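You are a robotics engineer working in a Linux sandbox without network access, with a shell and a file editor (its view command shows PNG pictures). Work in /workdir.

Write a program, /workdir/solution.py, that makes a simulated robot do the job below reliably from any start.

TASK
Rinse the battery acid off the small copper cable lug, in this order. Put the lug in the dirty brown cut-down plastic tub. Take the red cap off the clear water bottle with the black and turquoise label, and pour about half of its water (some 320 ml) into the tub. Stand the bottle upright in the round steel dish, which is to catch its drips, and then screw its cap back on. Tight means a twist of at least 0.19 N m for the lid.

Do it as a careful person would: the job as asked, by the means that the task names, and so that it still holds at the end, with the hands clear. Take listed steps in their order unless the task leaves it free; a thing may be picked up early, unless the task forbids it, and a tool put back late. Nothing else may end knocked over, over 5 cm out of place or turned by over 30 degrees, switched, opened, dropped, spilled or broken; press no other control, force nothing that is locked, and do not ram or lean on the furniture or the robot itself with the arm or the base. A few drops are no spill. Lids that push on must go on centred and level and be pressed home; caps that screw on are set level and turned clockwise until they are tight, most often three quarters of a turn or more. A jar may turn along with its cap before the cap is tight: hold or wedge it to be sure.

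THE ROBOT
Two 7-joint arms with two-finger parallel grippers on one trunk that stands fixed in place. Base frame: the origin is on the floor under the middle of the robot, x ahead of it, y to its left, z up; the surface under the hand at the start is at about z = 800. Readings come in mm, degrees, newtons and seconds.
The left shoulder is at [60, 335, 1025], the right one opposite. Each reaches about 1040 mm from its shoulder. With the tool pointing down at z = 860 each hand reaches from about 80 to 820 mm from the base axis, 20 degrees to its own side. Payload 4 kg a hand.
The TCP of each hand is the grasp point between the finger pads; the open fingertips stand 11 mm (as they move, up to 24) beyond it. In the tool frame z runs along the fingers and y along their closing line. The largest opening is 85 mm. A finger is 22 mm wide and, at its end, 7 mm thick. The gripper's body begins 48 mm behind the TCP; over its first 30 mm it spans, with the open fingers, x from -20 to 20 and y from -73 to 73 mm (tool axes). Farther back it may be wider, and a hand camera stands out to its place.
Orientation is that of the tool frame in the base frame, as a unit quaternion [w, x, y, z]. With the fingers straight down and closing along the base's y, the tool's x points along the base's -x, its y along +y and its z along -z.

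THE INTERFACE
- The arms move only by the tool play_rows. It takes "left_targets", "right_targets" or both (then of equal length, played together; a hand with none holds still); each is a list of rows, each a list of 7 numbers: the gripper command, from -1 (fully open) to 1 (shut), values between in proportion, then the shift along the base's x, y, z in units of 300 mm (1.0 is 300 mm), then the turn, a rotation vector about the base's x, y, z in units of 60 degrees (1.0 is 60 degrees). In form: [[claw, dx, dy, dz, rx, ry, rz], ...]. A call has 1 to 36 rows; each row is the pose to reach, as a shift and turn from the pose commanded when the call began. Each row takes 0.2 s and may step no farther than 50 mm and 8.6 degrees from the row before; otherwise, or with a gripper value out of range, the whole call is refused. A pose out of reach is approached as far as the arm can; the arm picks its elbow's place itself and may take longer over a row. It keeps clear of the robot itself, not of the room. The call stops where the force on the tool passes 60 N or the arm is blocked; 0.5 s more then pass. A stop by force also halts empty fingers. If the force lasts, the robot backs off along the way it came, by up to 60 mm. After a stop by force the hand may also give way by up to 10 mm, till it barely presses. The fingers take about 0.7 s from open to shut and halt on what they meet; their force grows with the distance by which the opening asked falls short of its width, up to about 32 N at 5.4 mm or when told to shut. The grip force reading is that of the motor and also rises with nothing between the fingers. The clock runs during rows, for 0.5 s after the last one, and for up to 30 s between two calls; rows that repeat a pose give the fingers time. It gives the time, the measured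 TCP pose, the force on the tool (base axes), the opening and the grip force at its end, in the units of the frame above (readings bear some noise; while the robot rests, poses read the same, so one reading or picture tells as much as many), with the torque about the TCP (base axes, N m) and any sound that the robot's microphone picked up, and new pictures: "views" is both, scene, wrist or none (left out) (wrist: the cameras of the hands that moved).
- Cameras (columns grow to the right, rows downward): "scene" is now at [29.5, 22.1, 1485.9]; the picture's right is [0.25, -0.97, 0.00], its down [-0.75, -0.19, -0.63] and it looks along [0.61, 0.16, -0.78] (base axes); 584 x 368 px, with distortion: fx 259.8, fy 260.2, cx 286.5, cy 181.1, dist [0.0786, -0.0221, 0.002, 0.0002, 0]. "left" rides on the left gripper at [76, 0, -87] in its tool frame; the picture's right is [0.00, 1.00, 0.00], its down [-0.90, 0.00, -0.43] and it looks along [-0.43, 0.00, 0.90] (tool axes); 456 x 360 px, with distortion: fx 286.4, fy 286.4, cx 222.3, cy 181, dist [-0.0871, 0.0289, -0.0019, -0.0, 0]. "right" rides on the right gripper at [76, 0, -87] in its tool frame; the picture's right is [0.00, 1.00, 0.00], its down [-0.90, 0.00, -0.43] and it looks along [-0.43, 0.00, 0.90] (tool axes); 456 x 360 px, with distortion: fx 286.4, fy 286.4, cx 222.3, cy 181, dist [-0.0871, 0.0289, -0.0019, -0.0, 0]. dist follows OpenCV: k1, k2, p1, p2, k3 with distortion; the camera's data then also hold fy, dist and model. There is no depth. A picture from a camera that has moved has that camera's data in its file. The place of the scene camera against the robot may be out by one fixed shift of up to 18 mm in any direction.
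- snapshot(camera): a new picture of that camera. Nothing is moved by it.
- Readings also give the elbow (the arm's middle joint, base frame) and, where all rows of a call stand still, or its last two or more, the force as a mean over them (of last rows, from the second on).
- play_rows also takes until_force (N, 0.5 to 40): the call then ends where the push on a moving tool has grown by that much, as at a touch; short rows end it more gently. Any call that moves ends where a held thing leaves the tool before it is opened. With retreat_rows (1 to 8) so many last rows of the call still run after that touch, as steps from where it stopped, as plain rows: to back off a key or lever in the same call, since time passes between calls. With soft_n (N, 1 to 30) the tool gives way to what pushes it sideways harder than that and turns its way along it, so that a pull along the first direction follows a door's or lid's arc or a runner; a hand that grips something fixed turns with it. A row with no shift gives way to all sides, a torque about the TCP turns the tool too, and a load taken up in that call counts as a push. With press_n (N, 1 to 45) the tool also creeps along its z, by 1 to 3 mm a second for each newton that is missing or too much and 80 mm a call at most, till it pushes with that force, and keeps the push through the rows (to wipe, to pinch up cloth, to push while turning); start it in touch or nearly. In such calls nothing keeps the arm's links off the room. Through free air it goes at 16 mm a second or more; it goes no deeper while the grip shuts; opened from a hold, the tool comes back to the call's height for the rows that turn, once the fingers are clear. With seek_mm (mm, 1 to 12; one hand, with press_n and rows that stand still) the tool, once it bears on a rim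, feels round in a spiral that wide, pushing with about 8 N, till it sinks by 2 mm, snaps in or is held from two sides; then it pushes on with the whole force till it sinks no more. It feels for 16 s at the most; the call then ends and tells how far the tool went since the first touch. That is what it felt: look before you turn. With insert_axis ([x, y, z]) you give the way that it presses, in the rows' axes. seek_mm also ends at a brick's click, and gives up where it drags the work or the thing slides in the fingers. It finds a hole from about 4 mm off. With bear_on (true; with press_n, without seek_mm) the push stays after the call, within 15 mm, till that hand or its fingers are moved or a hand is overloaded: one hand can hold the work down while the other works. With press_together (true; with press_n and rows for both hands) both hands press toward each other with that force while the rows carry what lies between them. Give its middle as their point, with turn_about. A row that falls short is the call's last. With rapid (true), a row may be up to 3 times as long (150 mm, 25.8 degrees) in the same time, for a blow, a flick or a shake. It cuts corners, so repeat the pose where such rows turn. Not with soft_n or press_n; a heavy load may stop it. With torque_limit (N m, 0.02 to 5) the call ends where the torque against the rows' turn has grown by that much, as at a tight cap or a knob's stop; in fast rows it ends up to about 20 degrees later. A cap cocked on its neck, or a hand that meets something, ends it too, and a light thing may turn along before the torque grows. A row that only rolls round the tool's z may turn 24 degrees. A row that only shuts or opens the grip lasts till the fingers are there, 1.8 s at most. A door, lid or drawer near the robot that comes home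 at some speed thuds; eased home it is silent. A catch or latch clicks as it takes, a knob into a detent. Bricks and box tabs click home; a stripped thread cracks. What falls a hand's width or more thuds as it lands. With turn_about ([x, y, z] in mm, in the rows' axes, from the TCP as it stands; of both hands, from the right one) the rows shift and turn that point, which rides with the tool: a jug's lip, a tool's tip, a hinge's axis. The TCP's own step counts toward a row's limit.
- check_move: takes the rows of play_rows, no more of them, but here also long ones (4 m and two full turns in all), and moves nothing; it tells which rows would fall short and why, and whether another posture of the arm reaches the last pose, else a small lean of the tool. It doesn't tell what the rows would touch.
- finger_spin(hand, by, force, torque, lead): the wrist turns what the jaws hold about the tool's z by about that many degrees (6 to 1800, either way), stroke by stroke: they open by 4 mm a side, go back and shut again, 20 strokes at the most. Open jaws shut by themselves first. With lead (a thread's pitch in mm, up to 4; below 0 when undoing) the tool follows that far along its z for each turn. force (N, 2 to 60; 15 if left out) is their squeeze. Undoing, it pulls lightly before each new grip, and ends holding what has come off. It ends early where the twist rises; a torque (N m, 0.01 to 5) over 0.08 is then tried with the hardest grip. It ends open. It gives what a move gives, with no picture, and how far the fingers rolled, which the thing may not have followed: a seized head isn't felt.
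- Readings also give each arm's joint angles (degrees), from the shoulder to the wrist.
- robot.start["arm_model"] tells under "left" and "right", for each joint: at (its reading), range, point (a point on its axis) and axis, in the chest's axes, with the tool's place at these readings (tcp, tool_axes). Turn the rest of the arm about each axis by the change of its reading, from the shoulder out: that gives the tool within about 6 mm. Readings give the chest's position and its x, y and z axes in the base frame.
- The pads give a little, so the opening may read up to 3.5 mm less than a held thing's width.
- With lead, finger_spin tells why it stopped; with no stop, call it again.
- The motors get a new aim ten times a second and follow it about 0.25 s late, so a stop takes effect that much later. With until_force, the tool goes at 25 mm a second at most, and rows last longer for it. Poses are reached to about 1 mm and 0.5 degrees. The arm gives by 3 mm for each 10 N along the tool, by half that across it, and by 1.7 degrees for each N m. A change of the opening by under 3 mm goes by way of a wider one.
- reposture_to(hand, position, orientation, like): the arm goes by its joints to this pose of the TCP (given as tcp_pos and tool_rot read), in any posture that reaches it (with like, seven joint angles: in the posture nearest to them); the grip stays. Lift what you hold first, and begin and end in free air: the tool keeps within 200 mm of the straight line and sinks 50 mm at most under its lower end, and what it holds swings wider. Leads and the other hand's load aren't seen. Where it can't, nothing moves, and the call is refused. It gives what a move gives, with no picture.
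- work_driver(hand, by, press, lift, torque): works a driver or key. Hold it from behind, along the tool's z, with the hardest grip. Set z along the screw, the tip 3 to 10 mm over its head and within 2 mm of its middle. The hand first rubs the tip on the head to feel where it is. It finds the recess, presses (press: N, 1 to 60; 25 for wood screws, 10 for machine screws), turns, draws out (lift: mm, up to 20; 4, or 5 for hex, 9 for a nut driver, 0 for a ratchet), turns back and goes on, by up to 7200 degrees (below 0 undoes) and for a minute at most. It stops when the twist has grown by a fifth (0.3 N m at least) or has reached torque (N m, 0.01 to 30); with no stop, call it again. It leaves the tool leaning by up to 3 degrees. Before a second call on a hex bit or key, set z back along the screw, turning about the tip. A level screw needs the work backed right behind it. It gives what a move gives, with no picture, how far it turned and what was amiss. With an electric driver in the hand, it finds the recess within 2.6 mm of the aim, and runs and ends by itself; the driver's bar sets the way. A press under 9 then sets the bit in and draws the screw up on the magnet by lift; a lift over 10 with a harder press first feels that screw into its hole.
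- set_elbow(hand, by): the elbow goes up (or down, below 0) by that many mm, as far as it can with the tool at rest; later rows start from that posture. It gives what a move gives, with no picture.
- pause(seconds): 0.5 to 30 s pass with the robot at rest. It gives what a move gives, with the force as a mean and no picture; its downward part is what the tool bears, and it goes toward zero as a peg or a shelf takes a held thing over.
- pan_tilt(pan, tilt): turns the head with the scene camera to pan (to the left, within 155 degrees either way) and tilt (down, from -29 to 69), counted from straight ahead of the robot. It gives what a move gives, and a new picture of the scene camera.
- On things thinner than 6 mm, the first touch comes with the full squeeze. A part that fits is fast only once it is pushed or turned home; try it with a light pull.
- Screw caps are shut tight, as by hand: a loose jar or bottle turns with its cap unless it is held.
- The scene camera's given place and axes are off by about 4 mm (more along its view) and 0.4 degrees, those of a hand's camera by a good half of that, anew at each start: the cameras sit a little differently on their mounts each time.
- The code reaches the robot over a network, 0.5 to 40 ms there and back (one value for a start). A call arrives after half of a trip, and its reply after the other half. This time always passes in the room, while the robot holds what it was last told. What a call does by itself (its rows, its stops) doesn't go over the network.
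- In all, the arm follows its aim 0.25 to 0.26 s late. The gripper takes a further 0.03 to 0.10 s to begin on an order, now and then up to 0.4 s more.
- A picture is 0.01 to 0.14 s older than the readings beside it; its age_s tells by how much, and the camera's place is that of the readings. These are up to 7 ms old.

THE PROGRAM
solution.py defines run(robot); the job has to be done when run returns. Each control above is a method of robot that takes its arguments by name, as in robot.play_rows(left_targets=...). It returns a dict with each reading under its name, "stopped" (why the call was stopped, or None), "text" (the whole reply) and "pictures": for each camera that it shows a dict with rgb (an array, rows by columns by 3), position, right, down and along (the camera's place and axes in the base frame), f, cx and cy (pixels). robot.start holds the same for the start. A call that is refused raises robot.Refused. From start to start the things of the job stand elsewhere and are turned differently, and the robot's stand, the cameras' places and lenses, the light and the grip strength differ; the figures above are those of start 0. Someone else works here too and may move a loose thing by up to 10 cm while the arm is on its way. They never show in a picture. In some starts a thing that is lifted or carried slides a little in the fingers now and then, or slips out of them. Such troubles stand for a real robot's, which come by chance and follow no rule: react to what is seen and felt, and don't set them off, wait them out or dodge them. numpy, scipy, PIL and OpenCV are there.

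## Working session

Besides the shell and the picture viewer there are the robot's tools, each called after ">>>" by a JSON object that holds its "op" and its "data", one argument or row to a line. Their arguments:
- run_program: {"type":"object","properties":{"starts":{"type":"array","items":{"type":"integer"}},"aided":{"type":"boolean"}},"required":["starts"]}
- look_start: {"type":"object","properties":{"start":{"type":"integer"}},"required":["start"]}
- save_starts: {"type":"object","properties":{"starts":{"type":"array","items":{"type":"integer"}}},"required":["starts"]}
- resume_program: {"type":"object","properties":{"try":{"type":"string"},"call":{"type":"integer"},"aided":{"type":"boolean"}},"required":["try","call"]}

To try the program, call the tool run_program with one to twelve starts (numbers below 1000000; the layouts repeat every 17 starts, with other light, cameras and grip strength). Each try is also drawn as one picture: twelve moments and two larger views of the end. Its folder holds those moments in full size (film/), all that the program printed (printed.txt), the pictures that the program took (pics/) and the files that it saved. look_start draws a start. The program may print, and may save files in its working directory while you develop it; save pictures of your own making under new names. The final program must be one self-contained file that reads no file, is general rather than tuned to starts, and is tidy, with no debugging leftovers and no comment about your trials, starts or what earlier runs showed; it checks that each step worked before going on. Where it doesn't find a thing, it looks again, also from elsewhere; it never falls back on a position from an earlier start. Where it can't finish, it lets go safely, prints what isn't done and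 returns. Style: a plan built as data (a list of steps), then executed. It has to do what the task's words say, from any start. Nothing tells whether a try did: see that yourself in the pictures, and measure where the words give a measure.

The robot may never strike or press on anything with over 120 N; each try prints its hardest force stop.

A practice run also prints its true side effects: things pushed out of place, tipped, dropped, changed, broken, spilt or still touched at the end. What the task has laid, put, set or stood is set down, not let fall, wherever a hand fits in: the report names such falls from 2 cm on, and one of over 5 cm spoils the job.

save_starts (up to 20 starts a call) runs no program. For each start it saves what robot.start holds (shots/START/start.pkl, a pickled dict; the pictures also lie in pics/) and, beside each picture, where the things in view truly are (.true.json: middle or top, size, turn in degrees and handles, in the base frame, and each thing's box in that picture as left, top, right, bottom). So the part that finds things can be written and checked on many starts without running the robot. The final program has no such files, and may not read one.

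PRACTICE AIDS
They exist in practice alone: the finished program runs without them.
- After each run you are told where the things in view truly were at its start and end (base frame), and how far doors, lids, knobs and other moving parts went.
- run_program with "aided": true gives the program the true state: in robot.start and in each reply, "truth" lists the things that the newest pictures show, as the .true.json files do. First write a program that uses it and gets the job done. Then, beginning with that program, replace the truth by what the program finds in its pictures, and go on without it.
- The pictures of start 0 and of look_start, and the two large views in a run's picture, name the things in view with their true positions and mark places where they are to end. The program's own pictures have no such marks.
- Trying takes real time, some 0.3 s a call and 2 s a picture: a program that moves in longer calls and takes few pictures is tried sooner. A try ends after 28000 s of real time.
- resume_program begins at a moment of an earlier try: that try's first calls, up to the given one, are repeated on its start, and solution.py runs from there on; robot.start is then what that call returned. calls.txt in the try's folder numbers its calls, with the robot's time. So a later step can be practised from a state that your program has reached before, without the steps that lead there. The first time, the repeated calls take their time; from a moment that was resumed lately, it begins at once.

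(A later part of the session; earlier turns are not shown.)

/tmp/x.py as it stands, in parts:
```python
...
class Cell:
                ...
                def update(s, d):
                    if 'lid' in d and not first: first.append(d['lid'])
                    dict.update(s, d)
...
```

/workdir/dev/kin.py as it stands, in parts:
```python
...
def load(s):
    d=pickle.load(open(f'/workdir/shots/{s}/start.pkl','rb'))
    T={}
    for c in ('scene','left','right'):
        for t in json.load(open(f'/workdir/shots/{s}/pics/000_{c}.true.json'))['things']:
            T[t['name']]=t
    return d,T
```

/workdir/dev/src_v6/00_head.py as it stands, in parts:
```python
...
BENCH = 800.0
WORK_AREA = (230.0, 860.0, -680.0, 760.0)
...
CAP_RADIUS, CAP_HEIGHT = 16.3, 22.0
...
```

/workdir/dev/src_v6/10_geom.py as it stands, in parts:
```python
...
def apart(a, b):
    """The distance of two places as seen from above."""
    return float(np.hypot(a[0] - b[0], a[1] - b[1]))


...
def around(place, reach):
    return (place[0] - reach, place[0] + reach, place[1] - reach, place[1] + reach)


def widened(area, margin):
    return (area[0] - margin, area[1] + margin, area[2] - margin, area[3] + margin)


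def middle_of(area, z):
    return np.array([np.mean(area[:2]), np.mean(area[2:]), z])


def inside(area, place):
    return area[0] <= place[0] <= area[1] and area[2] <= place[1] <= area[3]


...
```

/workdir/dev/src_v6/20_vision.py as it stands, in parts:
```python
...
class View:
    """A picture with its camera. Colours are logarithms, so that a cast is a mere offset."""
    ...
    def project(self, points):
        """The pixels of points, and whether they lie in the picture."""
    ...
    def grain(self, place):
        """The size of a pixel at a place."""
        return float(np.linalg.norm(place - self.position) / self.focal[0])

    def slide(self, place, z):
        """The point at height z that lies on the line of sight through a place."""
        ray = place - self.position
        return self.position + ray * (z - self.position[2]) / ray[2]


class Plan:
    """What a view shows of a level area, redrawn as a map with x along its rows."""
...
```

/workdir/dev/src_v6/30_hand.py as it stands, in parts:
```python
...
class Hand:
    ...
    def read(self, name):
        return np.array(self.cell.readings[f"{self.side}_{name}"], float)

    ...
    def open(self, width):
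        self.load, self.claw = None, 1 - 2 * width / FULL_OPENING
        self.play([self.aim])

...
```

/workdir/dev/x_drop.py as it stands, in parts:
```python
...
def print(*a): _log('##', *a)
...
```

```bash
cd /workdir && cat > dev/t_loose2.py <<'EOF'
import sys,glob,pickle,time
from multiprocessing import Pool
for f in sorted(glob.glob('/workdir/src/[012]*.py')): exec(open(f).read())
def blobs_of(view, area):
    z = BENCH + 14
    plan = Plan(view, widened(area, 50), z, min(0.6 * view.grain(middle_of(area, z)), 1.5))
    red = ndimage.gaussian_filter(plan.red + np.minimum(plan.yellow, 0), 1.0)
    yel = plan.yellow - np.median(plan.yellow[plan.shown]); light=plan.light-np.median(plan.light[plan.shown])
    red = plan.shown * (red - np.median(red[plan.shown]))
    blobs, _ = ndimage.label(ndimage.binary_fill_holes(red > 0.27))
    sizes = np.bincount(blobs.ravel()) * plan.step ** 2
    for number in np.flatnonzero((sizes > 300) & (sizes < 5000)):
        m=blobs==number; cloud = plan.points[m]; place = cloud.mean(0)
        slope = apart(place, view.position) / (view.position[2] - z)
        expected = np.pi * CAP_RADIUS ** 2 + 2 * CAP_RADIUS * CAP_HEIGHT * slope + 60 + 130 * view.grain(place)
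        spreads = np.linalg.eigvalsh(np.cov(cloud[:, :2].T)); oblong = np.sqrt(spreads[1] / spreads[0])
        if inside(area,place) and inside(WORK_AREA,place):
            u,v,_=view.project(place)
            yield dict(place=place,p80=np.percentile(red[m],80),size=np.log(sizes[number]/expected),obl=oblong,slope=slope,yel=np.median(yel[m]),light=np.median(light[m]),fill=sizes[number]/(4*np.pi*np.sqrt(spreads.prod())),uv=(float(u),float(v)))
def one(f):
    d=pickle.load(open(f,'rb')); v=View(d['pic']); t=d['truth'].get('lid')
    if v.axes[2,2]>-0.8: return []
    mid=v.slide(v.position+v.axes[2],BENCH); out=[]
    for b in blobs_of(v,around(mid,230)):
        u,w=map(int,b['uv']); im=np.pad(d['pic']['rgb'],((24,24),(24,24),(0,0)))
        b.update(f=f,lid=t and np.array(t['centre']),tilt=t and t.get('tilt'),z=v.position[2],crop=im[w:w+48,u:u+48].copy()); 
        b['true']=None if not t else apart(b['place'],v.slide(b['lid'],BENCH+14))<25
        out.append(b)
    return out
if __name__=='__main__':
    fs=[f for f in sorted(glob.glob('/workdir/runs/0[12]*/snap_*_left_*.pkl')) if any(k in f for k in('stand_cap','pick_up_ca'))]
    with Pool(2) as p: R=sum(p.map(one,fs,20),[])
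    pickle.dump(R,open('/workdir/dev/blobs.pkl','wb')); print(len(fs),len(R))
EOF
time python3 dev/t_loose2.py; python3 - <<'EOF'
import pickle,numpy as np,cv2
np.set_printoptions(precision=2,suppress=True,linewidth=200)
R=pickle.load(open('/workdir/dev/blobs.pkl','rb'))
for b in R: b['score']=min(b['p80'],.8)-abs(b['size'])-max(b['obl']-1.5-.3*b['slope'],0)
T=[b for b in R if b['true'] and b['lid'][2]<825]; F=[b for b in R if b['true'] is False]
print(len(T),len(F))
for k in('p80','size','obl','yel','light','fill','score'): print(k,np.percentile([b[k] for b in T],[0,1,5,50,95,99,100]),np.percentile([b[k] for b in F if b['score']>0.1],[0,5,50,95,100]))
def sheet(B,n):
    ims=[]
    for b in B[:n]:
        im=cv2.resize(b['crop'][:,:,::-1],None,fx=2,fy=2,interpolation=cv2.INTER_CUBIC); cv2.putText(im,f"{b['score']:.2f} p{b['p80']:.2f}",(1,10),0,0.38,(0,255,255),1); cv2.putText(im,f"s{b['size']:.2f} y{b['yel']:.2f}",(1,92),0,0.38,(0,255,255),1); ims.append(im)
    while len(ims)%14: ims.append(0*ims[0])
    return np.vstack([np.hstack(ims[i:i+14]) for i in range(0,len(ims),14)])
cv2.imwrite('/workdir/view/blobs.png',np.vstack([sheet(sorted(T,key=lambda b:b['score']),42),np.zeros((10,14*96,3),np.uint8),sheet(sorted(F,key=lambda b:-b['score']),28)]))
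EOF
```

```text
1967 1959
744 512
p80 [0.43 0.46 0.7  1.02 1.24 1.26 1.28] [0.31 0.44 0.54 0.7  0.7 ]
size [-1.36 -0.74 -0.18 -0.    0.08  0.12  0.17] [-0.32 -0.29 -0.01  0.31  0.35]
obl [1.   1.   1.01 1.03 1.4  1.42 2.03] [1.5  1.59 1.82 2.03 2.1 ]
yel [-0.02  0.01  0.02  0.05  0.09  0.09  0.14] [-0.17 -0.16 -0.1   0.17  1.01]
light [-0.72 -0.53 -0.26  0.13  0.29  0.53  0.69] [-0.26 -0.12  0.15  0.76  0.81]
fill [0.37 0.44 0.97 1.   1.   1.   1.  ] [0.42 0.5  0.87 0.97 0.97]
score [-1.3  -0.17  0.56  0.75  0.8   0.8   0.8 ] [0.1  0.1  0.23 0.41 0.51]
real	2m8.018s
user	3m43.655s
sys	0m26.504s
```

View /workdir/view/blobs.png

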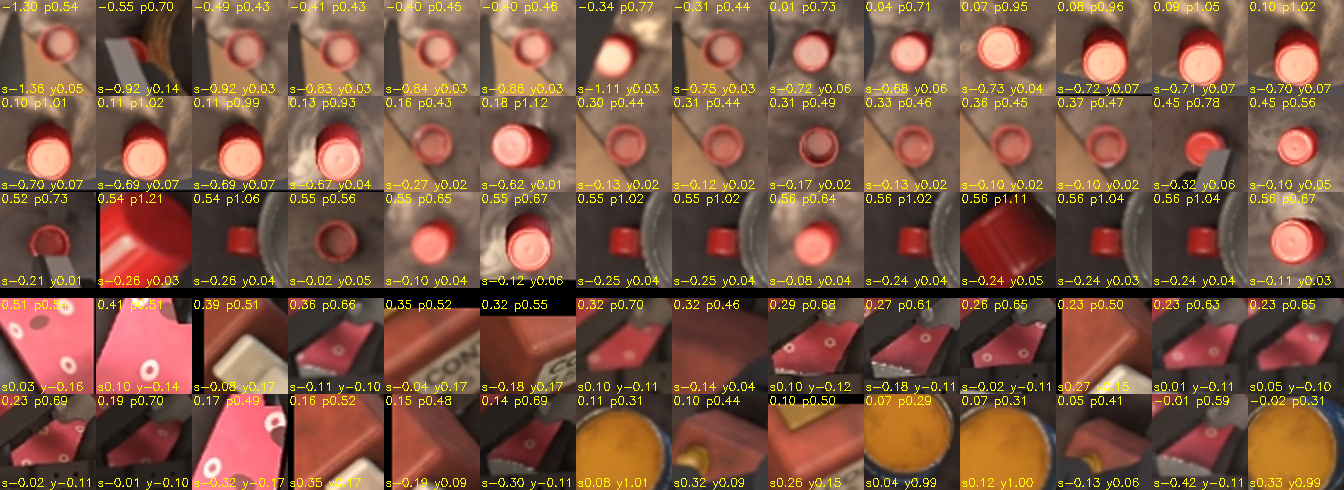

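```bash
cd /workdir && ls src dev && wc -l src/* solution.py
```

```text
dev:
band.py
base0.py
blobs.pkl
brief.py
e1.py
e2.py
e3.py
e4.py
e5.py
e6.py
e7.py
ed.py
feas.py
free.py
joints.py
kin.py
layouts.py
maps.py
moved.py
sheet.py
shim.py
show.sh
slide.py
slide2.py
src_v1
src_v2
src_v3
src_v4
src_v4b
src_v5
src_v6
t_cap.py
t_clut.py
t_gauge.py
t_loose.py
t_loose2.py
t_neck.py
t_rag.py
t_ring.py
tubs.py
tv.py
x_drop.py
x_faults.py
z_neck.py

src:
00_head.py
10_geom.py
20_vision.py
30_hand.py
40_steps.py
50_plan.py
    56 src/00_head.py
    55 src/10_geom.py
   304 src/20_vision.py
   297 src/30_hand.py
   635 src/40_steps.py
    60 src/50_plan.py
  1552 solution.py
  2959 total
```

```bash
cd /workdir && cat src/00_head* src/10_*
```

```text
"""Rinse a copper cable lug: put it in the tub, uncap the water bottle, pour half of the water
over it, stand the bottle in the steel dish and screw the cap back on.

The right hand moves the lug and holds the bottle from the side. The left hand works the cap and
lends its camera. It grips the cap at a slant and turns it in strokes about the bottle's axis,
since a hand that points straight down does not reach a bottle that stands far back.

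Lengths are in mm, angles in degrees, places in the base frame.
"""
from collections import namedtuple

import cv2
import numpy as np
from scipy import ndimage, signal
from scipy.spatial.transform import Rotation

UP = np.array([0.0, 0.0, 1.0])
SHOULDER = {"left": np.array([60.0, 335.0, 1025.0]), "right": np.array([60.0, -335.0, 1025.0])}

# The bench, the part of it that the arms can work on (x from, x to, y from, y to), and the things.
BENCH = 800.0
WORK_AREA = (230.0, 860.0, -680.0, 760.0)
LUG_LENGTH, LUG_WIDTH = 38.0, 16.0
TUB_RADIUS, TUB_RIM, TUB_FLOOR = 55.0, BENCH + 72.0, BENCH + 7.0
DISH_RADIUS, DISH_RIM, DISH_FLOOR = 75.0, BENCH + 41.0, BENCH + 14.0
DISH_FLARE = 0.44  # how much its wall leans outward
BOTTLE_RADIUS, BOTTLE_HEIGHT, NECK_RADIUS = 37.0, 243.0, 13.2
RING_RADIUS, RING_HEIGHT = 14.5, 221.0  # the red ring under the cap
CAP_RADIUS, CAP_HEIGHT = 16.3, 22.0
CAP_TOP = BOTTLE_HEIGHT + 3.0  # over the bottle's foot, screwed home

# The hands. Behind the fingers, the hull is made of boxes in the tool frame: x from, x to, half of y, z from, z to.
FULL_OPENING, FINGERTIP = 85.0, 24.0
WRIST, WRIST_RANGE = 310.0, (330.0, 705.0)
HAND_BOXES = ((-20, 20, 58, -80, -25), (45, 100, 30, -115, -65), (-50, 115, 60, -160, -115), (-50, 50, 50, -310, -160))
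HAND_HULL = np.array([(x, y, z) for x0, x1, half, z0, z1 in HAND_BOXES for x in np.linspace(x0, x1, 5)
                      for y in np.linspace(-half, half, 5) for z in np.linspace(z0, z1, 4)])
POSTURES = {"from above": [0, 20, 0, 80, 0, 60, 0], "from the side": [30, 55, -35, 100, 10, -40, 30]}
OVERHEAD = BENCH + 300.0
LOOKOUT = {"left": BENCH + 430.0, "right": OVERHEAD}
ASIDE = 130.0  # how far to the left of the right hand's work the left camera watches it

# The grips: how far the fingers lean from straight down, and where the TCP is.
BOTTLE_SLANT, BOTTLE_GRIP = 72.0, 105.0  # over the bottle's foot
CAP_SLANT, CAP_GRIP = 30.0, 4.0  # over the cap's top
LUG_GAPE, CAP_GAPE = 32.0, 50.0
BOTTLE_SQUEEZE = 28.0  # N; a full grip can crack the open bottle
MOST_SLIDE = 25.0  # of the bottle in the fingers; from there on, the holding hand's camera sees its ring
CARRY = TUB_RIM + BOTTLE_GRIP + MOST_SLIDE + 25.0  # the TCP's height, with the foot over tub and dish
TIP_AZIMUTH, TIP_SLANT = 70.0, -30.0  # of the grip that gives a fallen cap a quarter turn

# The pour, in grams and degrees of the bottle's tilt, and the thread.
DOSE, DOSE_MARGIN, AFTERFLOW = 320.0, 35.0, 22.0
FIRST_TILT, LAST_TILT = 85.0, 100.0
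THREAD_LEAD, THREAD_RISE = 0.014, 4.0  # mm a degree; mm from tight to loose
TIGHT = 0.4  # N m


# ------------------------------------------------------------------------------------ geometry

def turn(axis, degrees):
    """The rotation matrix of a turn about a unit axis."""
    return Rotation.from_rotvec(np.asarray(axis, float) * degrees, degrees=True).as_matrix()


def turn_between(start, end):
    """The rotation vector, in degrees, that takes one orientation to another."""
    return Rotation.from_matrix(end @ start.T).as_rotvec(degrees=True)


def heading(azimuth):
    return np.array([np.cos(np.radians(azimuth)), np.sin(np.radians(azimuth)), 0.0])


def bearing(start, end):
    return float(np.degrees(np.arctan2(end[1] - start[1], end[0] - start[0])))


def askew(azimuth, other):
    """The least turn, within 90 degrees, that lays a line of one azimuth along another."""
    return (other - azimuth + 90) % 180 - 90


def apart(a, b):
    """The distance of two places as seen from above."""
    return float(np.hypot(a[0] - b[0], a[1] - b[1]))


def at_height(place, z):
    return np.array([place[0], place[1], z], float)


def around(place, reach):
    return (place[0] - reach, place[0] + reach, place[1] - reach, place[1] + reach)


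def widened(area, margin):
    return (area[0] - margin, area[1] + margin, area[2] - margin, area[3] + margin)


def middle_of(area, z):
    return np.array([np.mean(area[:2]), np.mean(area[2:]), z])


def inside(area, place):
    return area[0] <= place[0] <= area[1] and area[2] <= place[1] <= area[3]


def tool_frame(azimuth, slant):
    """Fingers that lean from straight down toward the azimuth; they close level, camera on top."""
    return turn(UP, azimuth) @ turn([0, 1, 0], -slant) @ np.diag([1.0, -1.0, -1.0])
```

```bash
cd /workdir && cat src/20_*
```

```text
# -------------------------------------------------------------------------------------- vision

UPRIGHT, ON_ITS_SIDE, UPSIDE_DOWN = "upright", "on its side", "upside down"
Find = namedtuple("Find", "place score azimuth lie", defaults=(0.0, UPRIGHT))


class View:
    """A picture with its camera. Colours are logarithms, so that a cast is a mere offset."""

    def __init__(self, picture):
        self.position = np.array(picture["position"], float)
        self.axes = np.array([picture["right"], picture["down"], picture["along"]], float)
        self.focal = np.array([picture["f"], picture.get("fy", picture["f"])], float)
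        self.centre = np.array([picture["cx"], picture["cy"]], float)
        self.lens = np.array(picture.get("dist", np.zeros(5)), float)
        red, green, blue = np.moveaxis(np.log(np.asarray(picture["rgb"], np.float32) + 10), -1, 0)
        self.colours = np.dstack([(red + green + blue) / 3, red - green, green - blue])

    def project(self, points):
        """The pixels of points, and whether they lie in the picture."""
        x, y, depth = np.moveaxis((points - self.position) @ self.axes.T, -1, 0)
        x, y = x / np.maximum(depth, 1), y / np.maximum(depth, 1)
        k1, k2, p1, p2, k3 = self.lens
        square = x * x + y * y
        radial = 1 + square * (k1 + square * (k2 + square * k3))
        u = self.centre[0] + self.focal[0] * (x * radial + 2 * p1 * x * y + p2 * (square + 2 * x * x))
        v = self.centre[1] + self.focal[1] * (y * radial + 2 * p2 * x * y + p1 * (square + 2 * y * y))
        rows, columns = self.colours.shape[:2]
        shown = (depth > 1) & (square < 3) & (u >= 0) & (u <= columns - 1) & (v >= 0) & (v <= rows - 1)
        return u, v, shown

    def sample(self, points):
        """The colours (light, red, yellow) at a grid of points, and where there are any."""
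        u, v, shown = self.project(points)
        u, v = (np.clip(c, -9, 9999).astype(np.float32) for c in (u, v))
        return cv2.remap(self.colours, u, v, cv2.INTER_CUBIC, borderMode=cv2.BORDER_REPLICATE), shown

    def grain(self, place):
        """The size of a pixel at a place."""
        return float(np.linalg.norm(place - self.position) / self.focal[0])

    def slide(self, place, z):
        """The point at height z that lies on the line of sight through a place."""
        ray = place - self.position
        return self.position + ray * (z - self.position[2]) / ray[2]


class Plan:
    """What a view shows of a level area, redrawn as a map with x along its rows."""

    def __init__(self, view, area, z, step):
        self.step, self.corner = step, np.array([area[0], area[2], z], float)
        x, y = np.arange(area[0], area[1], step), np.arange(area[2], area[3], step)
        self.points = np.stack(np.broadcast_arrays(x[:, None], y[None, :], z), -1)
        colours, self.shown = view.sample(self.points)
        self.light, self.red, self.yellow = np.moveaxis(colours, -1, 0)

    def place(self, cell):
        return self.corner + np.array([cell[0], cell[1], 0.0]) * self.step

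    def distance(self, place):
        return np.hypot(self.points[..., 0] - place[0], self.points[..., 1] - place[1])

    def ring_map(self, radius, blur):
        """For each cell, how much of a circle round it runs along edges (1 is all of it)."""
        field, power = 0, 0
        for layer in (self.light, self.red, self.yellow):
            slope = sum(unit * ndimage.gaussian_filter(layer, blur / self.step, order=order)
                        for unit, order in ((1, (1, 0)), (1j, (0, 1)))) * blur / self.step
            field, power = field + slope ** 2, power + np.abs(slope) ** 2
        field = self.shown * field / (power + 0.03 ** 2)
        reach = int((radius + 4 * blur) / self.step)
        ticks = np.arange(-reach, reach + 1) * self.step
        offset = ticks[:, None] + 1j * ticks[None, :]
        band = np.exp(-0.5 * ((np.abs(offset) - radius) / (1.2 * blur)) ** 2)
        kernel = band * np.exp(-2j * np.angle(offset)) / band.sum()
        return signal.fftconvolve(field, kernel, mode="same").real

    def peaks(self, score, spacing, least, most=12):
        """The places and heights of a score map's tops, best first, to a fraction of a cell."""
        tops = (score == ndimage.maximum_filter(score, int(spacing / self.step) | 1)) & (score > least)
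        found = []
        for i, j in np.argwhere(tops[1:-1, 1:-1]) + 1:
            cell = [k + 0.5 * (a - c) / min(a - 2 * b + c, -1e-9)
                    for k, (a, b, c) in ((i, score[i - 1:i + 2, j]), (j, score[i, j - 1:j + 2]))]
            found.append(Find(self.place(cell), float(score[i, j])))
        return best_first(found)[:most]


def best_first(finds):
    return sorted(finds, key=lambda find: -find.score)


def find_rims(view, area, radius, z):
    """Round rims in an area, each with the colours within and without it."""
    grain = view.grain(middle_of(area, z))
    plan = Plan(view, widened(area, radius + 45), z, float(np.clip(0.7 * grain, 1.0, 2.0)))
    layers = np.dstack([plan.light, plan.red, plan.yellow])
    for rim in plan.peaks(plan.ring_map(radius, max(1.3, 0.7 * grain)), radius / 2, 0.2):
        distance = plan.distance(rim.place)
        within = plan.shown & (distance < radius - 5)
        without = plan.shown & (distance > radius + 8) & (distance < radius + 45)
        if inside(area, rim.place) and within.sum() > 100 and without.sum() > 100:
            yield rim, layers[within], layers[without]


def find_tubs(view, area):
    """A rim with darker, browner colours within than without."""
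    found = []
    for rim, within, without in find_rims(view, area, TUB_RADIUS, TUB_RIM):
        light, red, yellow = np.percentile(within - np.median(without, 0), [50, 50, 80], axis=0).diagonal()
        brown = 0.5 * min(-light, 0.4) + 2 * min(yellow, 0.15) - 2 * max(red - 0.12, 0)
        found.append(Find(rim.place, rim.score + brown))
    return best_first(find for find in found if find.score > 0.78)


def find_dishes(view, area):
    """A rim with an even light grey within."""
    found = []
    for rim, within, without in find_rims(view, area, DISH_RADIUS, DISH_RIM):
        light, red, yellow = np.moveaxis(within - np.median(without, 0), -1, 0)
        grey = np.mean((light > -0.1) & (red < 0.02) & (red > -0.25) & (np.abs(yellow - 0.03) < 0.12))
        found.append(Find(rim.place, rim.score + 0.2 * grey + 0.5 * min(np.median(light), 0.2)))
    return best_first(find for find in found if find.score > 0.65)


def find_lugs(view, area, z=BENCH + 4.0):
    """Copper-coloured spots of a lug's size that lie by themselves; the azimuth points to the barrel."""
    grain = view.grain(middle_of(area, z))
    plan = Plan(view, widened(area, 60), z, float(np.clip(0.6 * grain, 0.6, 1.5)))
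    copper = ndimage.gaussian_filter(plan.red + 0.6 * plan.yellow, 1.0 / plan.step)
    coarse = cv2.resize(copper, None, fx=plan.step / 5, fy=plan.step / 5, interpolation=cv2.INTER_AREA)
    copper -= cv2.resize(ndimage.median_filter(coarse, 13), copper.shape[::-1])
    copper *= plan.shown
    rough = ndimage.gaussian_gradient_magnitude(plan.light, 2 / plan.step) / plan.step > 0.025
    found = []
    for spot in plan.peaks(ndimage.gaussian_filter(copper, 6 / plan.step), 30, 0.05, 60):
        if not inside(area, spot.place):
            continue
        i, j = ((spot.place - plan.corner)[:2] / plan.step).astype(int)
        reach = int(45 / plan.step)
        window = np.s_[i - reach:i + reach + 1, j - reach:j + reach + 1]
        points, patch = plan.points[window], copper[window]
        distance = np.linalg.norm(points - spot.place, axis=-1)
        strength = np.percentile(patch[distance < 12], 90)
        blobs, _ = ndimage.label(ndimage.binary_dilation(patch > 0.45 * strength, iterations=2))
        blob = np.isin(blobs, blobs[distance < 7]) & (patch > 0.45 * strength)
        if blob.sum() < 12 or not plan.shown[window][distance < 30].all():
            continue
        cloud = points[blob]
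        directions = np.linalg.eigh(np.cov(cloud[:, :2].T))[1]
        spread = cloud[:, :2] @ directions
        low, high = np.percentile(spread, [1, 99], axis=0)
        width, length = high - low
        across, along = (spread - (low + high) / 2).T
        barrel = directions[:, 1] * (1 if np.mean(along * across ** 2) < 0 else -1)
        misfit = ((length - LUG_LENGTH) / 9) ** 2 + ((width - LUG_WIDTH) / (4 + grain)) ** 2
        ground = ~blob & (distance > 24) & (distance < 44)
        clutter = np.mean(np.abs(patch[ground]) > 0.15) + np.mean(rough[window][ground])
        redness = np.median(plan.red[window][blob]) - np.median(plan.red[window][~blob])
        yellowness = np.median(plan.yellow[window][blob]) - np.median(plan.yellow[window][~blob])
        hue = np.degrees(np.arctan2(yellowness, redness))
        score = min(strength, 0.42) / 0.42 - 0.2 * misfit - clutter - ((hue - 36) / 20) ** 2
        found.append(Find(at_height(directions @ (low + high) / 2, z), score, bearing((0, 0), barrel)))
    return best_first(find for find in found if find.score > 0.1)


def shows_copper(view, place, reach):
    """Whether a lug's worth of something redder and lighter than its ground lies near a place."""
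    plan = Plan(view, around(place, reach), place[2], 0.8)
    near = plan.shown & (plan.distance(place) < reach)
    copper = ndimage.gaussian_filter(plan.red + 0.3 * plan.light, 1.0)
    area = np.sum(near & (copper > np.median(copper[near]) + 0.15)) * plan.step ** 2
    return area > 150


def find_caps(view, area, top):
    """Bright red patches with the outline of an upright cap whose top is at the given height."""
    z = top - CAP_HEIGHT / 2

    def redness(plan):
        return plan.shown * np.clip((plan.red + np.minimum(plan.yellow, 0) - 0.55) / 0.45, 0, 1)

    rough = Plan(view, widened(area, 20), z, 2.0)
    found = []
    for spot in rough.peaks(ndimage.gaussian_filter(redness(rough), 5), 24, 0.3, 20):
        plan = Plan(view, around(spot.place, 70), z, max(0.4, 0.4 * view.grain(spot.place)))
        circle = [spot.place + CAP_RADIUS * heading(a) for a in range(0, 360, 10)]
        outline = np.array([view.slide(p + rise * UP, z) - spot.place
                            for p in circle for rise in (-CAP_HEIGHT / 2 + 1, CAP_HEIGHT / 2 - 1)])
        reach = int((np.abs(outline).max() + 8) / plan.step)
        corners = np.round((outline[:, 1::-1] / plan.step + reach) * 16).astype(np.int32)
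        body = cv2.fillConvexPoly(np.zeros((2 * reach + 1,) * 2, np.uint8), cv2.convexHull(corners), 1, shift=4)
        depth = (ndimage.distance_transform_edt(body) - ndimage.distance_transform_edt(1 - body)) * plan.step
        within, without = np.exp(-np.abs(depth) / 6) * (depth > 0), np.exp(depth / 3) * (depth < 0)
        kernel = within / within.sum() - without / without.sum()
        found += plan.peaks(signal.correlate(redness(plan), kernel, "same", "fft"), 24, 0.2, 1)
    return best_first(Find(at_height(find.place, top), find.score)
                      for find in found if find.score > 0.4 and inside(area, find.place))


def find_bottles(view, area):
    """Caps at a standing bottle's height with the label's turquoise band under them."""
    found = []
    for cap in find_caps(view, area, BENCH + CAP_TOP):
        facing = bearing(cap.place, view.position)
        band = np.array([[at_height(cap.place + BOTTLE_RADIUS * heading(facing + a), BENCH + rise)
                          for a in range(-70, 71, 5)] for rise in range(95, 150, 2)])
        colours, shown = view.sample(band)
        turquoise = np.mean(shown & (colours[..., 1] < -0.25))
        if turquoise > 0.02:
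            found.append(Find(cap.place, cap.score + min(turquoise, 0.2)))
    return best_first(found)


def find_cap_tops(view, area, top):
    """Caps seen from close above, placed by the round edge of their tops."""
    found = []
    for cap in find_caps(view, area, top):
        plan = Plan(view, around(cap.place, 30), top, 0.3)
        edge = np.max([plan.ring_map(CAP_RADIUS + more, 0.5) for more in (-1, -0.5, 0, 0.5)], axis=0)
        found += plan.peaks(edge * (plan.distance(cap.place) < 8), 10, 0.45, 1)
    return best_first(found)


def is_hollow(view, place):
    """Whether a cap on the bench shows a dark wall within its bright rim."""
    middle = at_height(view.slide(place, BENCH + CAP_HEIGHT / 2), BENCH + CAP_HEIGHT)
    rings = np.array([[middle + radius * heading(a) for a in range(0, 360, 10)] for radius in np.arange(16.5, 8, -0.5)])
    light, red, yellow = np.moveaxis(view.sample(rings)[0], -1, 0)
    glow = light + (2 * red + yellow) / 3
    dip = np.percentile(np.max(np.maximum.accumulate(glow) - glow, axis=0), 70)
    return dip > 0.55


def find_loose_caps(view, area):
    """Red spots of a cap's size on the bench, and how they lie; the azimuth is a lying one's axis."""
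    z = BENCH + 14
    plan = Plan(view, widened(area, 50), z, min(0.6 * view.grain(middle_of(area, z)), 1.5))
    if not plan.shown.any():
        return []
    red = ndimage.gaussian_filter(plan.red + np.minimum(plan.yellow, 0), 1.0)
    red = plan.shown * (red - np.median(red[plan.shown]))
    blobs, _ = ndimage.label(ndimage.binary_fill_holes(red > 0.27))
    sizes = np.bincount(blobs.ravel()) * plan.step ** 2
    found = []
    for number in np.flatnonzero((sizes > 600) & (sizes < 4000)):
        cloud = plan.points[blobs == number]
        place = cloud.mean(0)
        slope = apart(place, view.position) / (view.position[2] - z)
        expected = np.pi * CAP_RADIUS ** 2 + 2 * CAP_RADIUS * CAP_HEIGHT * slope + 60 + 130 * view.grain(place)
        spreads, directions = np.linalg.eigh(np.cov(cloud[:, :2].T))
        oblong = np.sqrt(spreads[1] / spreads[0])
        score = (min(np.percentile(red[blobs == number], 80), 0.8)
                 - abs(np.log(sizes[number] / expected)) - max(oblong - 1.5 - 0.3 * slope, 0))
        if score > 0.5 and inside(area, place):
            lie = ON_ITS_SIDE if oblong > 1.24 else UPSIDE_DOWN if is_hollow(view, place) else UPRIGHT
            found.append(Find(place, score, bearing((0, 0), directions[:, 0]), lie))
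    return best_first(found)


def find_necks(view, area, foot):
    """Open bottles from above, by the thin red ring that stays on the neck."""
    plan = Plan(view, widened(area, 25), foot + RING_HEIGHT + 1, 0.5)
    lines = plan.shown * np.clip(ndimage.white_tophat(ndimage.gaussian_filter(plan.red, 1.0), 15) / 0.25, 0, 1)
    ticks = np.arange(-25, 25.1, plan.step)
    off = np.hypot(ticks[:, None], ticks[None, :]) - RING_RADIUS
    band, flanks = np.exp(-0.5 * (off / 1.2) ** 2), np.exp(-0.5 * ((np.abs(off) - 6) / 1.5) ** 2)
    score = signal.fftconvolve(lines, band / band.sum() - flanks / flanks.sum(), mode="same")
    return [Find(at_height(find.place, foot + BOTTLE_HEIGHT), find.score)
            for find in plan.peaks(score, 20, 0.33) if inside(area, find.place)]


def ring_rise(view, pose):
    """How far along the held bottle its neck's red ring is from the TCP, if it shows."""
    upright = pose.frame @ tool_frame(0, BOTTLE_SLANT).T
    facing = bearing((0, 0), (view.position - pose.position) @ upright)
    rises = np.arange(15.0, 135.0, 0.5)
    arcs = np.array([[RING_RADIUS * heading(facing + a) + rise * UP for a in range(-20, 21, 4)] for rise in rises])
    colours, shown = view.sample(pose.position + arcs @ upright.T)
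    line = ndimage.white_tophat(np.median(colours[..., 1] * shown, axis=1), 25)
    return rises[line > 0.7 * line.max()].mean() if line.max() > 0.55 else None


def clutter(view, place, reach=60):
    """The share of the ground near a place that does not show as bare bench."""
    plan = Plan(view, around(place, 3 * reach), BENCH, 2.0)
    if not plan.shown.any():
        return 1.0
    tinted = sum(np.abs(ndimage.gaussian_filter(layer, 1) - np.median(layer[plan.shown]))
                 for layer in (plan.red, plan.yellow)) > 0.2
    edged = ndimage.gaussian_gradient_magnitude(plan.light, 1) > 0.12
    return float(np.mean((tinted | edged | ~plan.shown)[plan.distance(place) < reach]))


# How a thing is found, the room that the hands leave it, and the openings at which it is held.
Thing = namedtuple("Thing", "name finder radius top widths")
LUG = Thing("lug", find_lugs, LUG_LENGTH / 2, BENCH + 10, (5, 20))
TUB = Thing("tub", find_tubs, TUB_RADIUS, TUB_RIM, None)
DISH = Thing("dish", find_dishes, DISH_RADIUS, DISH_RIM, None)
BOTTLE = Thing("bottle", find_bottles, BOTTLE_RADIUS + 12, DISH_FLOOR + CAP_TOP, (60, 78))
CAP = Thing("cap", find_loose_caps, CAP_RADIUS, BENCH + CAP_HEIGHT, (19, 39))
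```

```bash
cd /workdir && cat src/30_*
```

```text
# --------------------------------------------------------------------------------------- hands

Pose = namedtuple("Pose", "position frame")


class Trouble(Exception):
    """Something did not go as planned; another try may mend it."""


def between(start, end, share):
    twist = Rotation.from_rotvec(turn_between(start.frame, end.frame) * share, degrees=True)
    return Pose(start.position + (end.position - start.position) * share, twist.as_matrix() @ start.frame)


def shifted(pose, shift):
    return Pose(pose.position + shift, pose.frame)


def raised(pose, z):
    return Pose(at_height(pose.position, z), pose.frame)


def drawn_back(pose, length):
    return shifted(pose, -length * pose.frame[:, 2])


class Hand:
    """An arm with its gripper and camera; `aim` is the pose that it was last told to take."""

    def __init__(self, cell, side):
        self.cell, self.side, self.shoulder = cell, side, SHOULDER[side]
        self.aim, self.claw = self.pose, -1.0
        self.load = None
        self.posture = None
        self.blocked = []  # grips on the way to which it met something
        self.camera_shift = np.zeros(3)

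    def read(self, name):
        return np.array(self.cell.readings[f"{self.side}_{name}"], float)

    @property
    def pose(self):
        w, x, y, z = self.read("tool_rot")
        return Pose(self.read("tcp_pos"), Rotation.from_quat([x, y, z, w]).as_matrix())

    def reaches(self, pose):
        return WRIST_RANGE[0] <= np.linalg.norm(drawn_back(pose, WRIST).position - self.shoulder) <= WRIST_RANGE[1]

    def clearance(self, pose, spared=()):
        """How far the hand, at a pose, keeps from the bottle and from the walls of the tub and the dish."""
        gape = float(self.read("opening")) / 2
        fingers = [(x, y, z) for x in (-11, 0, 11) for y in (-gape - 8, -gape, gape, gape + 8) for z in range(-26, 23, 8)]
        hull = pose.position + np.vstack([HAND_HULL, fingers]) @ pose.frame.T
        gaps = [np.inf]
        for thing in {TUB, DISH, BOTTLE}.intersection(self.cell.places).difference(spared):
            across = np.linalg.norm((hull - self.cell.places[thing])[:, :2], axis=1) - thing.radius
            above = hull[:, 2] - thing.top
            if thing is DISH:
                across = np.abs(across - DISH_FLARE * np.minimum(above, 0))
            gaps.append(np.maximum(across, above).min())
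        return min(gaps)

    def look(self):
        view = View(self.cell.call("snapshot", camera=self.side)["pictures"][self.side])
        view.position += self.pose.frame @ self.camera_shift
        return view

    def weigh(self, seconds):
        """The grams that the hand bears."""
        self.cell.call("pause", seconds=seconds)
        self.check_load()
        return float(-self.read("mean force")[2] / 0.00981)

    def check_load(self, stopped=None):
        met_nothing = self.read("opening") < (1 - self.claw) / 2 * FULL_OPENING + 2.5
        if self.load and (met_nothing or f"({self.side} hand): the held thing left" in (stopped or "")):
            lost, self.load = self.load, None
            self.cell.places[lost] = self.pose.position
            raise Trouble(f"the {lost.name} slipped out of the fingers")

    def play(self, poses, **guards):
        """Goes through poses, and tells whether one of the guards of play_rows ended that early."""
        for first in range(0, len(poses), 36):
            part = poses[first:first + 36]
            rows = np.array([[self.claw, *(pose.position - self.aim.position) / 300,
                              *turn_between(self.aim.frame, pose.frame) / 60] for pose in part])
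            stopped = self.cell.call("play_rows", **{f"{self.side}_targets": rows.tolist()}, **guards)["stopped"]
            missed = np.linalg.norm(self.pose.position - part[-1].position)
            self.aim = self.pose if stopped or missed > 5 else part[-1]
            self.check_load(stopped)
            if stopped and guards:
                return True
            if stopped or (missed > 15 and not guards):
                raise Trouble(f"the {self.side} hand did not get there: {stopped or 'it fell short'}")
        return False

    def path(self, goal, mm, degrees, eased=False):
        """The rows of a straight way, with steps no longer than those given."""
        steps = max(np.linalg.norm(goal.position - self.aim.position) / mm,
                    np.linalg.norm(turn_between(self.aim.frame, goal.frame)) / degrees, 1)
        shares = np.linspace(0, 1, int(np.ceil(steps * (1.5 if eased else 1))) + 1)[1:]
        return [between(self.aim, goal, s * s * (3 - 2 * s) if eased else s) for s in shares]

    def move(self, goal, pace=None):
        pace = pace or (0.6 if self.load else 1.0)
        if not (np.allclose(goal.position, self.aim.position) and np.allclose(goal.frame, self.aim.frame)):
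            self.play(self.path(goal, 45 * pace, 8 * pace, eased=True))

    def trim(self, goal, pace=None):
        """Moves, and then takes out most of what the reading is still off by."""
        self.move(goal, pace)
        error = goal.position - self.pose.position
        if np.linalg.norm(error) > 1:
            self.move(shifted(self.aim, 0.6 * error))

    def feel(self, goal, newtons=4):
        """Moves slowly, and tells whether a touch ended the move."""
        return self.play(self.path(goal, 4, 2), until_force=newtons)

    def reposture(self, posture, goal):
        x, y, z, w = Rotation.from_matrix(goal.frame).as_quat().tolist()
        stopped = self.cell.call("reposture_to", hand=self.side, position=goal.position.tolist(),
                                 orientation=[w, x, y, z], like=POSTURES[posture])["stopped"]
        self.aim, self.posture = self.pose, None if stopped else posture
        if stopped:
            raise Trouble(f"the {self.side} arm did not change its posture: {stopped}")

    def open(self, width):
        self.load, self.claw = None, 1 - 2 * width / FULL_OPENING
        self.play([self.aim])

    def grasp(self, thing, width=0.0):
        """Shuts the fingers toward a width, and checks by opening and force what they hold."""
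        before = float(self.read("opening"))
        self.open(width)
        after = float(self.read("opening"))
        if not thing.widths[0] <= after <= thing.widths[1] or self.read("grasp_force") < 3:
            self.open(before)
            raise Trouble(f"the fingers shut to {after:.0f} mm without holding the {thing.name}")
        self.load = thing
        self.cell.taken.add(thing)

    def squeeze(self, thing, newtons):
        """Grasps with about the given force, which grows as the asked width falls short of the thing's."""
        width = thing.widths[1] - 10.5
        self.open(thing.widths[1])
        for _ in range(3):
            self.grasp(thing, width)
            lacking = newtons - float(self.read("grasp_force"))
            if lacking < 4:
                break
            width -= max(3.2, lacking / 3.3)


class Cell:
    """The robot, and what is known of the things and of the job so far."""

    def __init__(self, robot):
        self.robot, self.readings = robot, dict(robot.start)
        self.left, self.right = Hand(self, "left"), Hand(self, "right")
        self.places, self.taken = {}, set()  # where things were last seen or left; those ever grasped
        self.bare_places = []  # where the cap may be set down
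        self.home = None  # the grip at which the bottle was lifted
        self.slide = 0.0  # how far the bottle is known to have sunk in the fingers
        self.full_weight, self.tilt = None, FIRST_TILT
        self.capped, self.turned = True, 0.0

    @property
    def ground(self):
        """The height of what the bottle stands on."""
        bottle, dish = self.places.get(BOTTLE), self.places.get(DISH)
        return DISH_FLOOR if bottle is not None and dish is not None and apart(bottle, dish) < 45 else BENCH

    def call(self, control, **arguments):
        try:
            reply = getattr(self.robot, control)(**arguments)
        except self.robot.Refused as refusal:
            raise Trouble(f"{control} was refused: {refusal}") from refusal
        self.readings.update(reply)
        return reply


# ---------------------------------------------------------------------------- looking for things

def rest_pose(hand):
    side = np.sign(hand.shoulder[1])
    return Pose(np.array([400.0, 500.0 * side, LOOKOUT[hand.side]]), tool_frame(25 * side, CAP_SLANT))


def within_reach(hand, pose):
    """The pose, drawn toward the shoulder if it lies too far out."""
    while not hand.reaches(pose) and apart(pose.position, hand.shoulder) > 500:
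        pose = shifted(pose, -10 * heading(bearing(hand.shoulder, pose.position)))
    return pose


def rise(hand, z=OVERHEAD):
    """Goes up, by default to where the hand passes over everything on the bench."""
    if hand.aim.position[2] < z - 3:
        hand.move(within_reach(hand, raised(hand.aim, z)))


def unwind(hand):
    """Brings an arm that works from above back into its posture, if its rolling joints have wound far."""
    if np.abs(hand.read("joint angles")[[0, 2, 4]]).max() > 100:
        rise(hand, OVERHEAD + 50)
        frame = tool_frame(bearing(hand.shoulder, hand.aim.position), CAP_SLANT)
        hand.reposture("from above", Pose(hand.aim.position, frame))


def travel(hand, goal):
    """Goes straight to a pose where that way is clear, else over the top of everything."""
    unwind(hand)
    if min(hand.clearance(pose) for pose in hand.path(goal, 15, 10)) < 8:
        rise(hand)
        hand.move(within_reach(hand, raised(goal, max(goal.position[2], OVERHEAD))))
    hand.move(goal)


def lookout(hand, place, aside):
    """A pose from which the hand's camera looks down at a place, `aside` to the left of it."""
    azimuth = bearing(hand.shoulder, place)
    spot = at_height(place, LOOKOUT[hand.side]) - 95 * heading(azimuth) + aside * heading(azimuth + 90)
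    return within_reach(hand, Pose(spot, tool_frame(bearing(hand.shoulder, spot), CAP_SLANT)))


def guesses(cell, hand, thing):
    """Where to look: where the thing was, where the head sees its like, then all over the bench."""
    if thing in cell.places:
        yield cell.places[thing]
    hand.move(rest_pose(hand))
    for pan in (25, -20):
        view = View(cell.call("pan_tilt", pan=pan, tilt=52)["pictures"]["scene"])
        yield from (find.place for find in thing.finder(view, WORK_AREA)[:2])
    side = np.sign(hand.shoulder[1])
    for y in (220, 0, 440, -220, 660, -440):
        yield from (np.array([x, y * side, BENCH]) for x in (680, 430))


def spot(cell, hand, thing, guess, reach, finder=None):
    """Looks for a thing near a guess, from where the hand is, and notes its place."""
    finds = (finder or thing.finder)(hand.look(), around(guess, reach))
    if not finds:
        return None
    find = max(finds, key=lambda find: find.score - apart(find.place, guess) / 1000)
    cell.places[thing] = find.place
    return find


def rim_is_at(hand, thing, place, leeway):
    """Whether the rim of the tub or the dish shows at a place, though it be half hidden."""
    rims = find_rims(hand.look(), around(place, leeway), thing.radius, thing.top)
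    return any(rim.score > 0.28 for rim, _, _ in rims)


def locate(cell, hand, thing, aside=0.0, finder=None):
    """Finds a thing with a hand's camera, wherever it is."""
    rise(hand)
    unwind(hand)
    for guess in guesses(cell, hand, thing):
        hand.move(lookout(hand, guess, aside))
        find = spot(cell, hand, thing, guess, 150, finder)
        if find:
            return find
    raise Trouble(f"the {thing.name} is nowhere to be seen")


def close_in(cell, hand, thing, find, hover):
    """Brings the hand to the pose `hover(find)` close over a thing, till that is seen to stay put."""
    for _ in range(4):
        travel(hand, hover(find))
        guess, find = find.place, spot(cell, hand, thing, find.place, 110)
        if find and apart(find.place, guess) < 10:
            return find
        find = find or locate(cell, hand, thing)
    raise Trouble(f"the {thing.name} does not stay where it is seen")


def alike(grip, other):
    return np.linalg.norm(grip.position - other.position) < 30 and abs(grip.frame[:, 1] @ other.frame[:, 1]) > 0.9


def fits(hand, pose, room, spared=()):
    if not hand.reaches(pose) or any(alike(pose, grip) for grip in hand.blocked):
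        return False
    return min(hand.clearance(drawn_back(pose, back), spared) for back in (0, 30)) > room


def first_fit(hand, poses, spared=()):
    """The first of some poses that the hand reaches with room to spare, or else with any room at all."""
    for room in (6, 1):
        for pose in poses:
            if fits(hand, pose, room, spared):
                return pose
    raise Trouble(f"the {hand.side} hand has no room or reach to work there")
```

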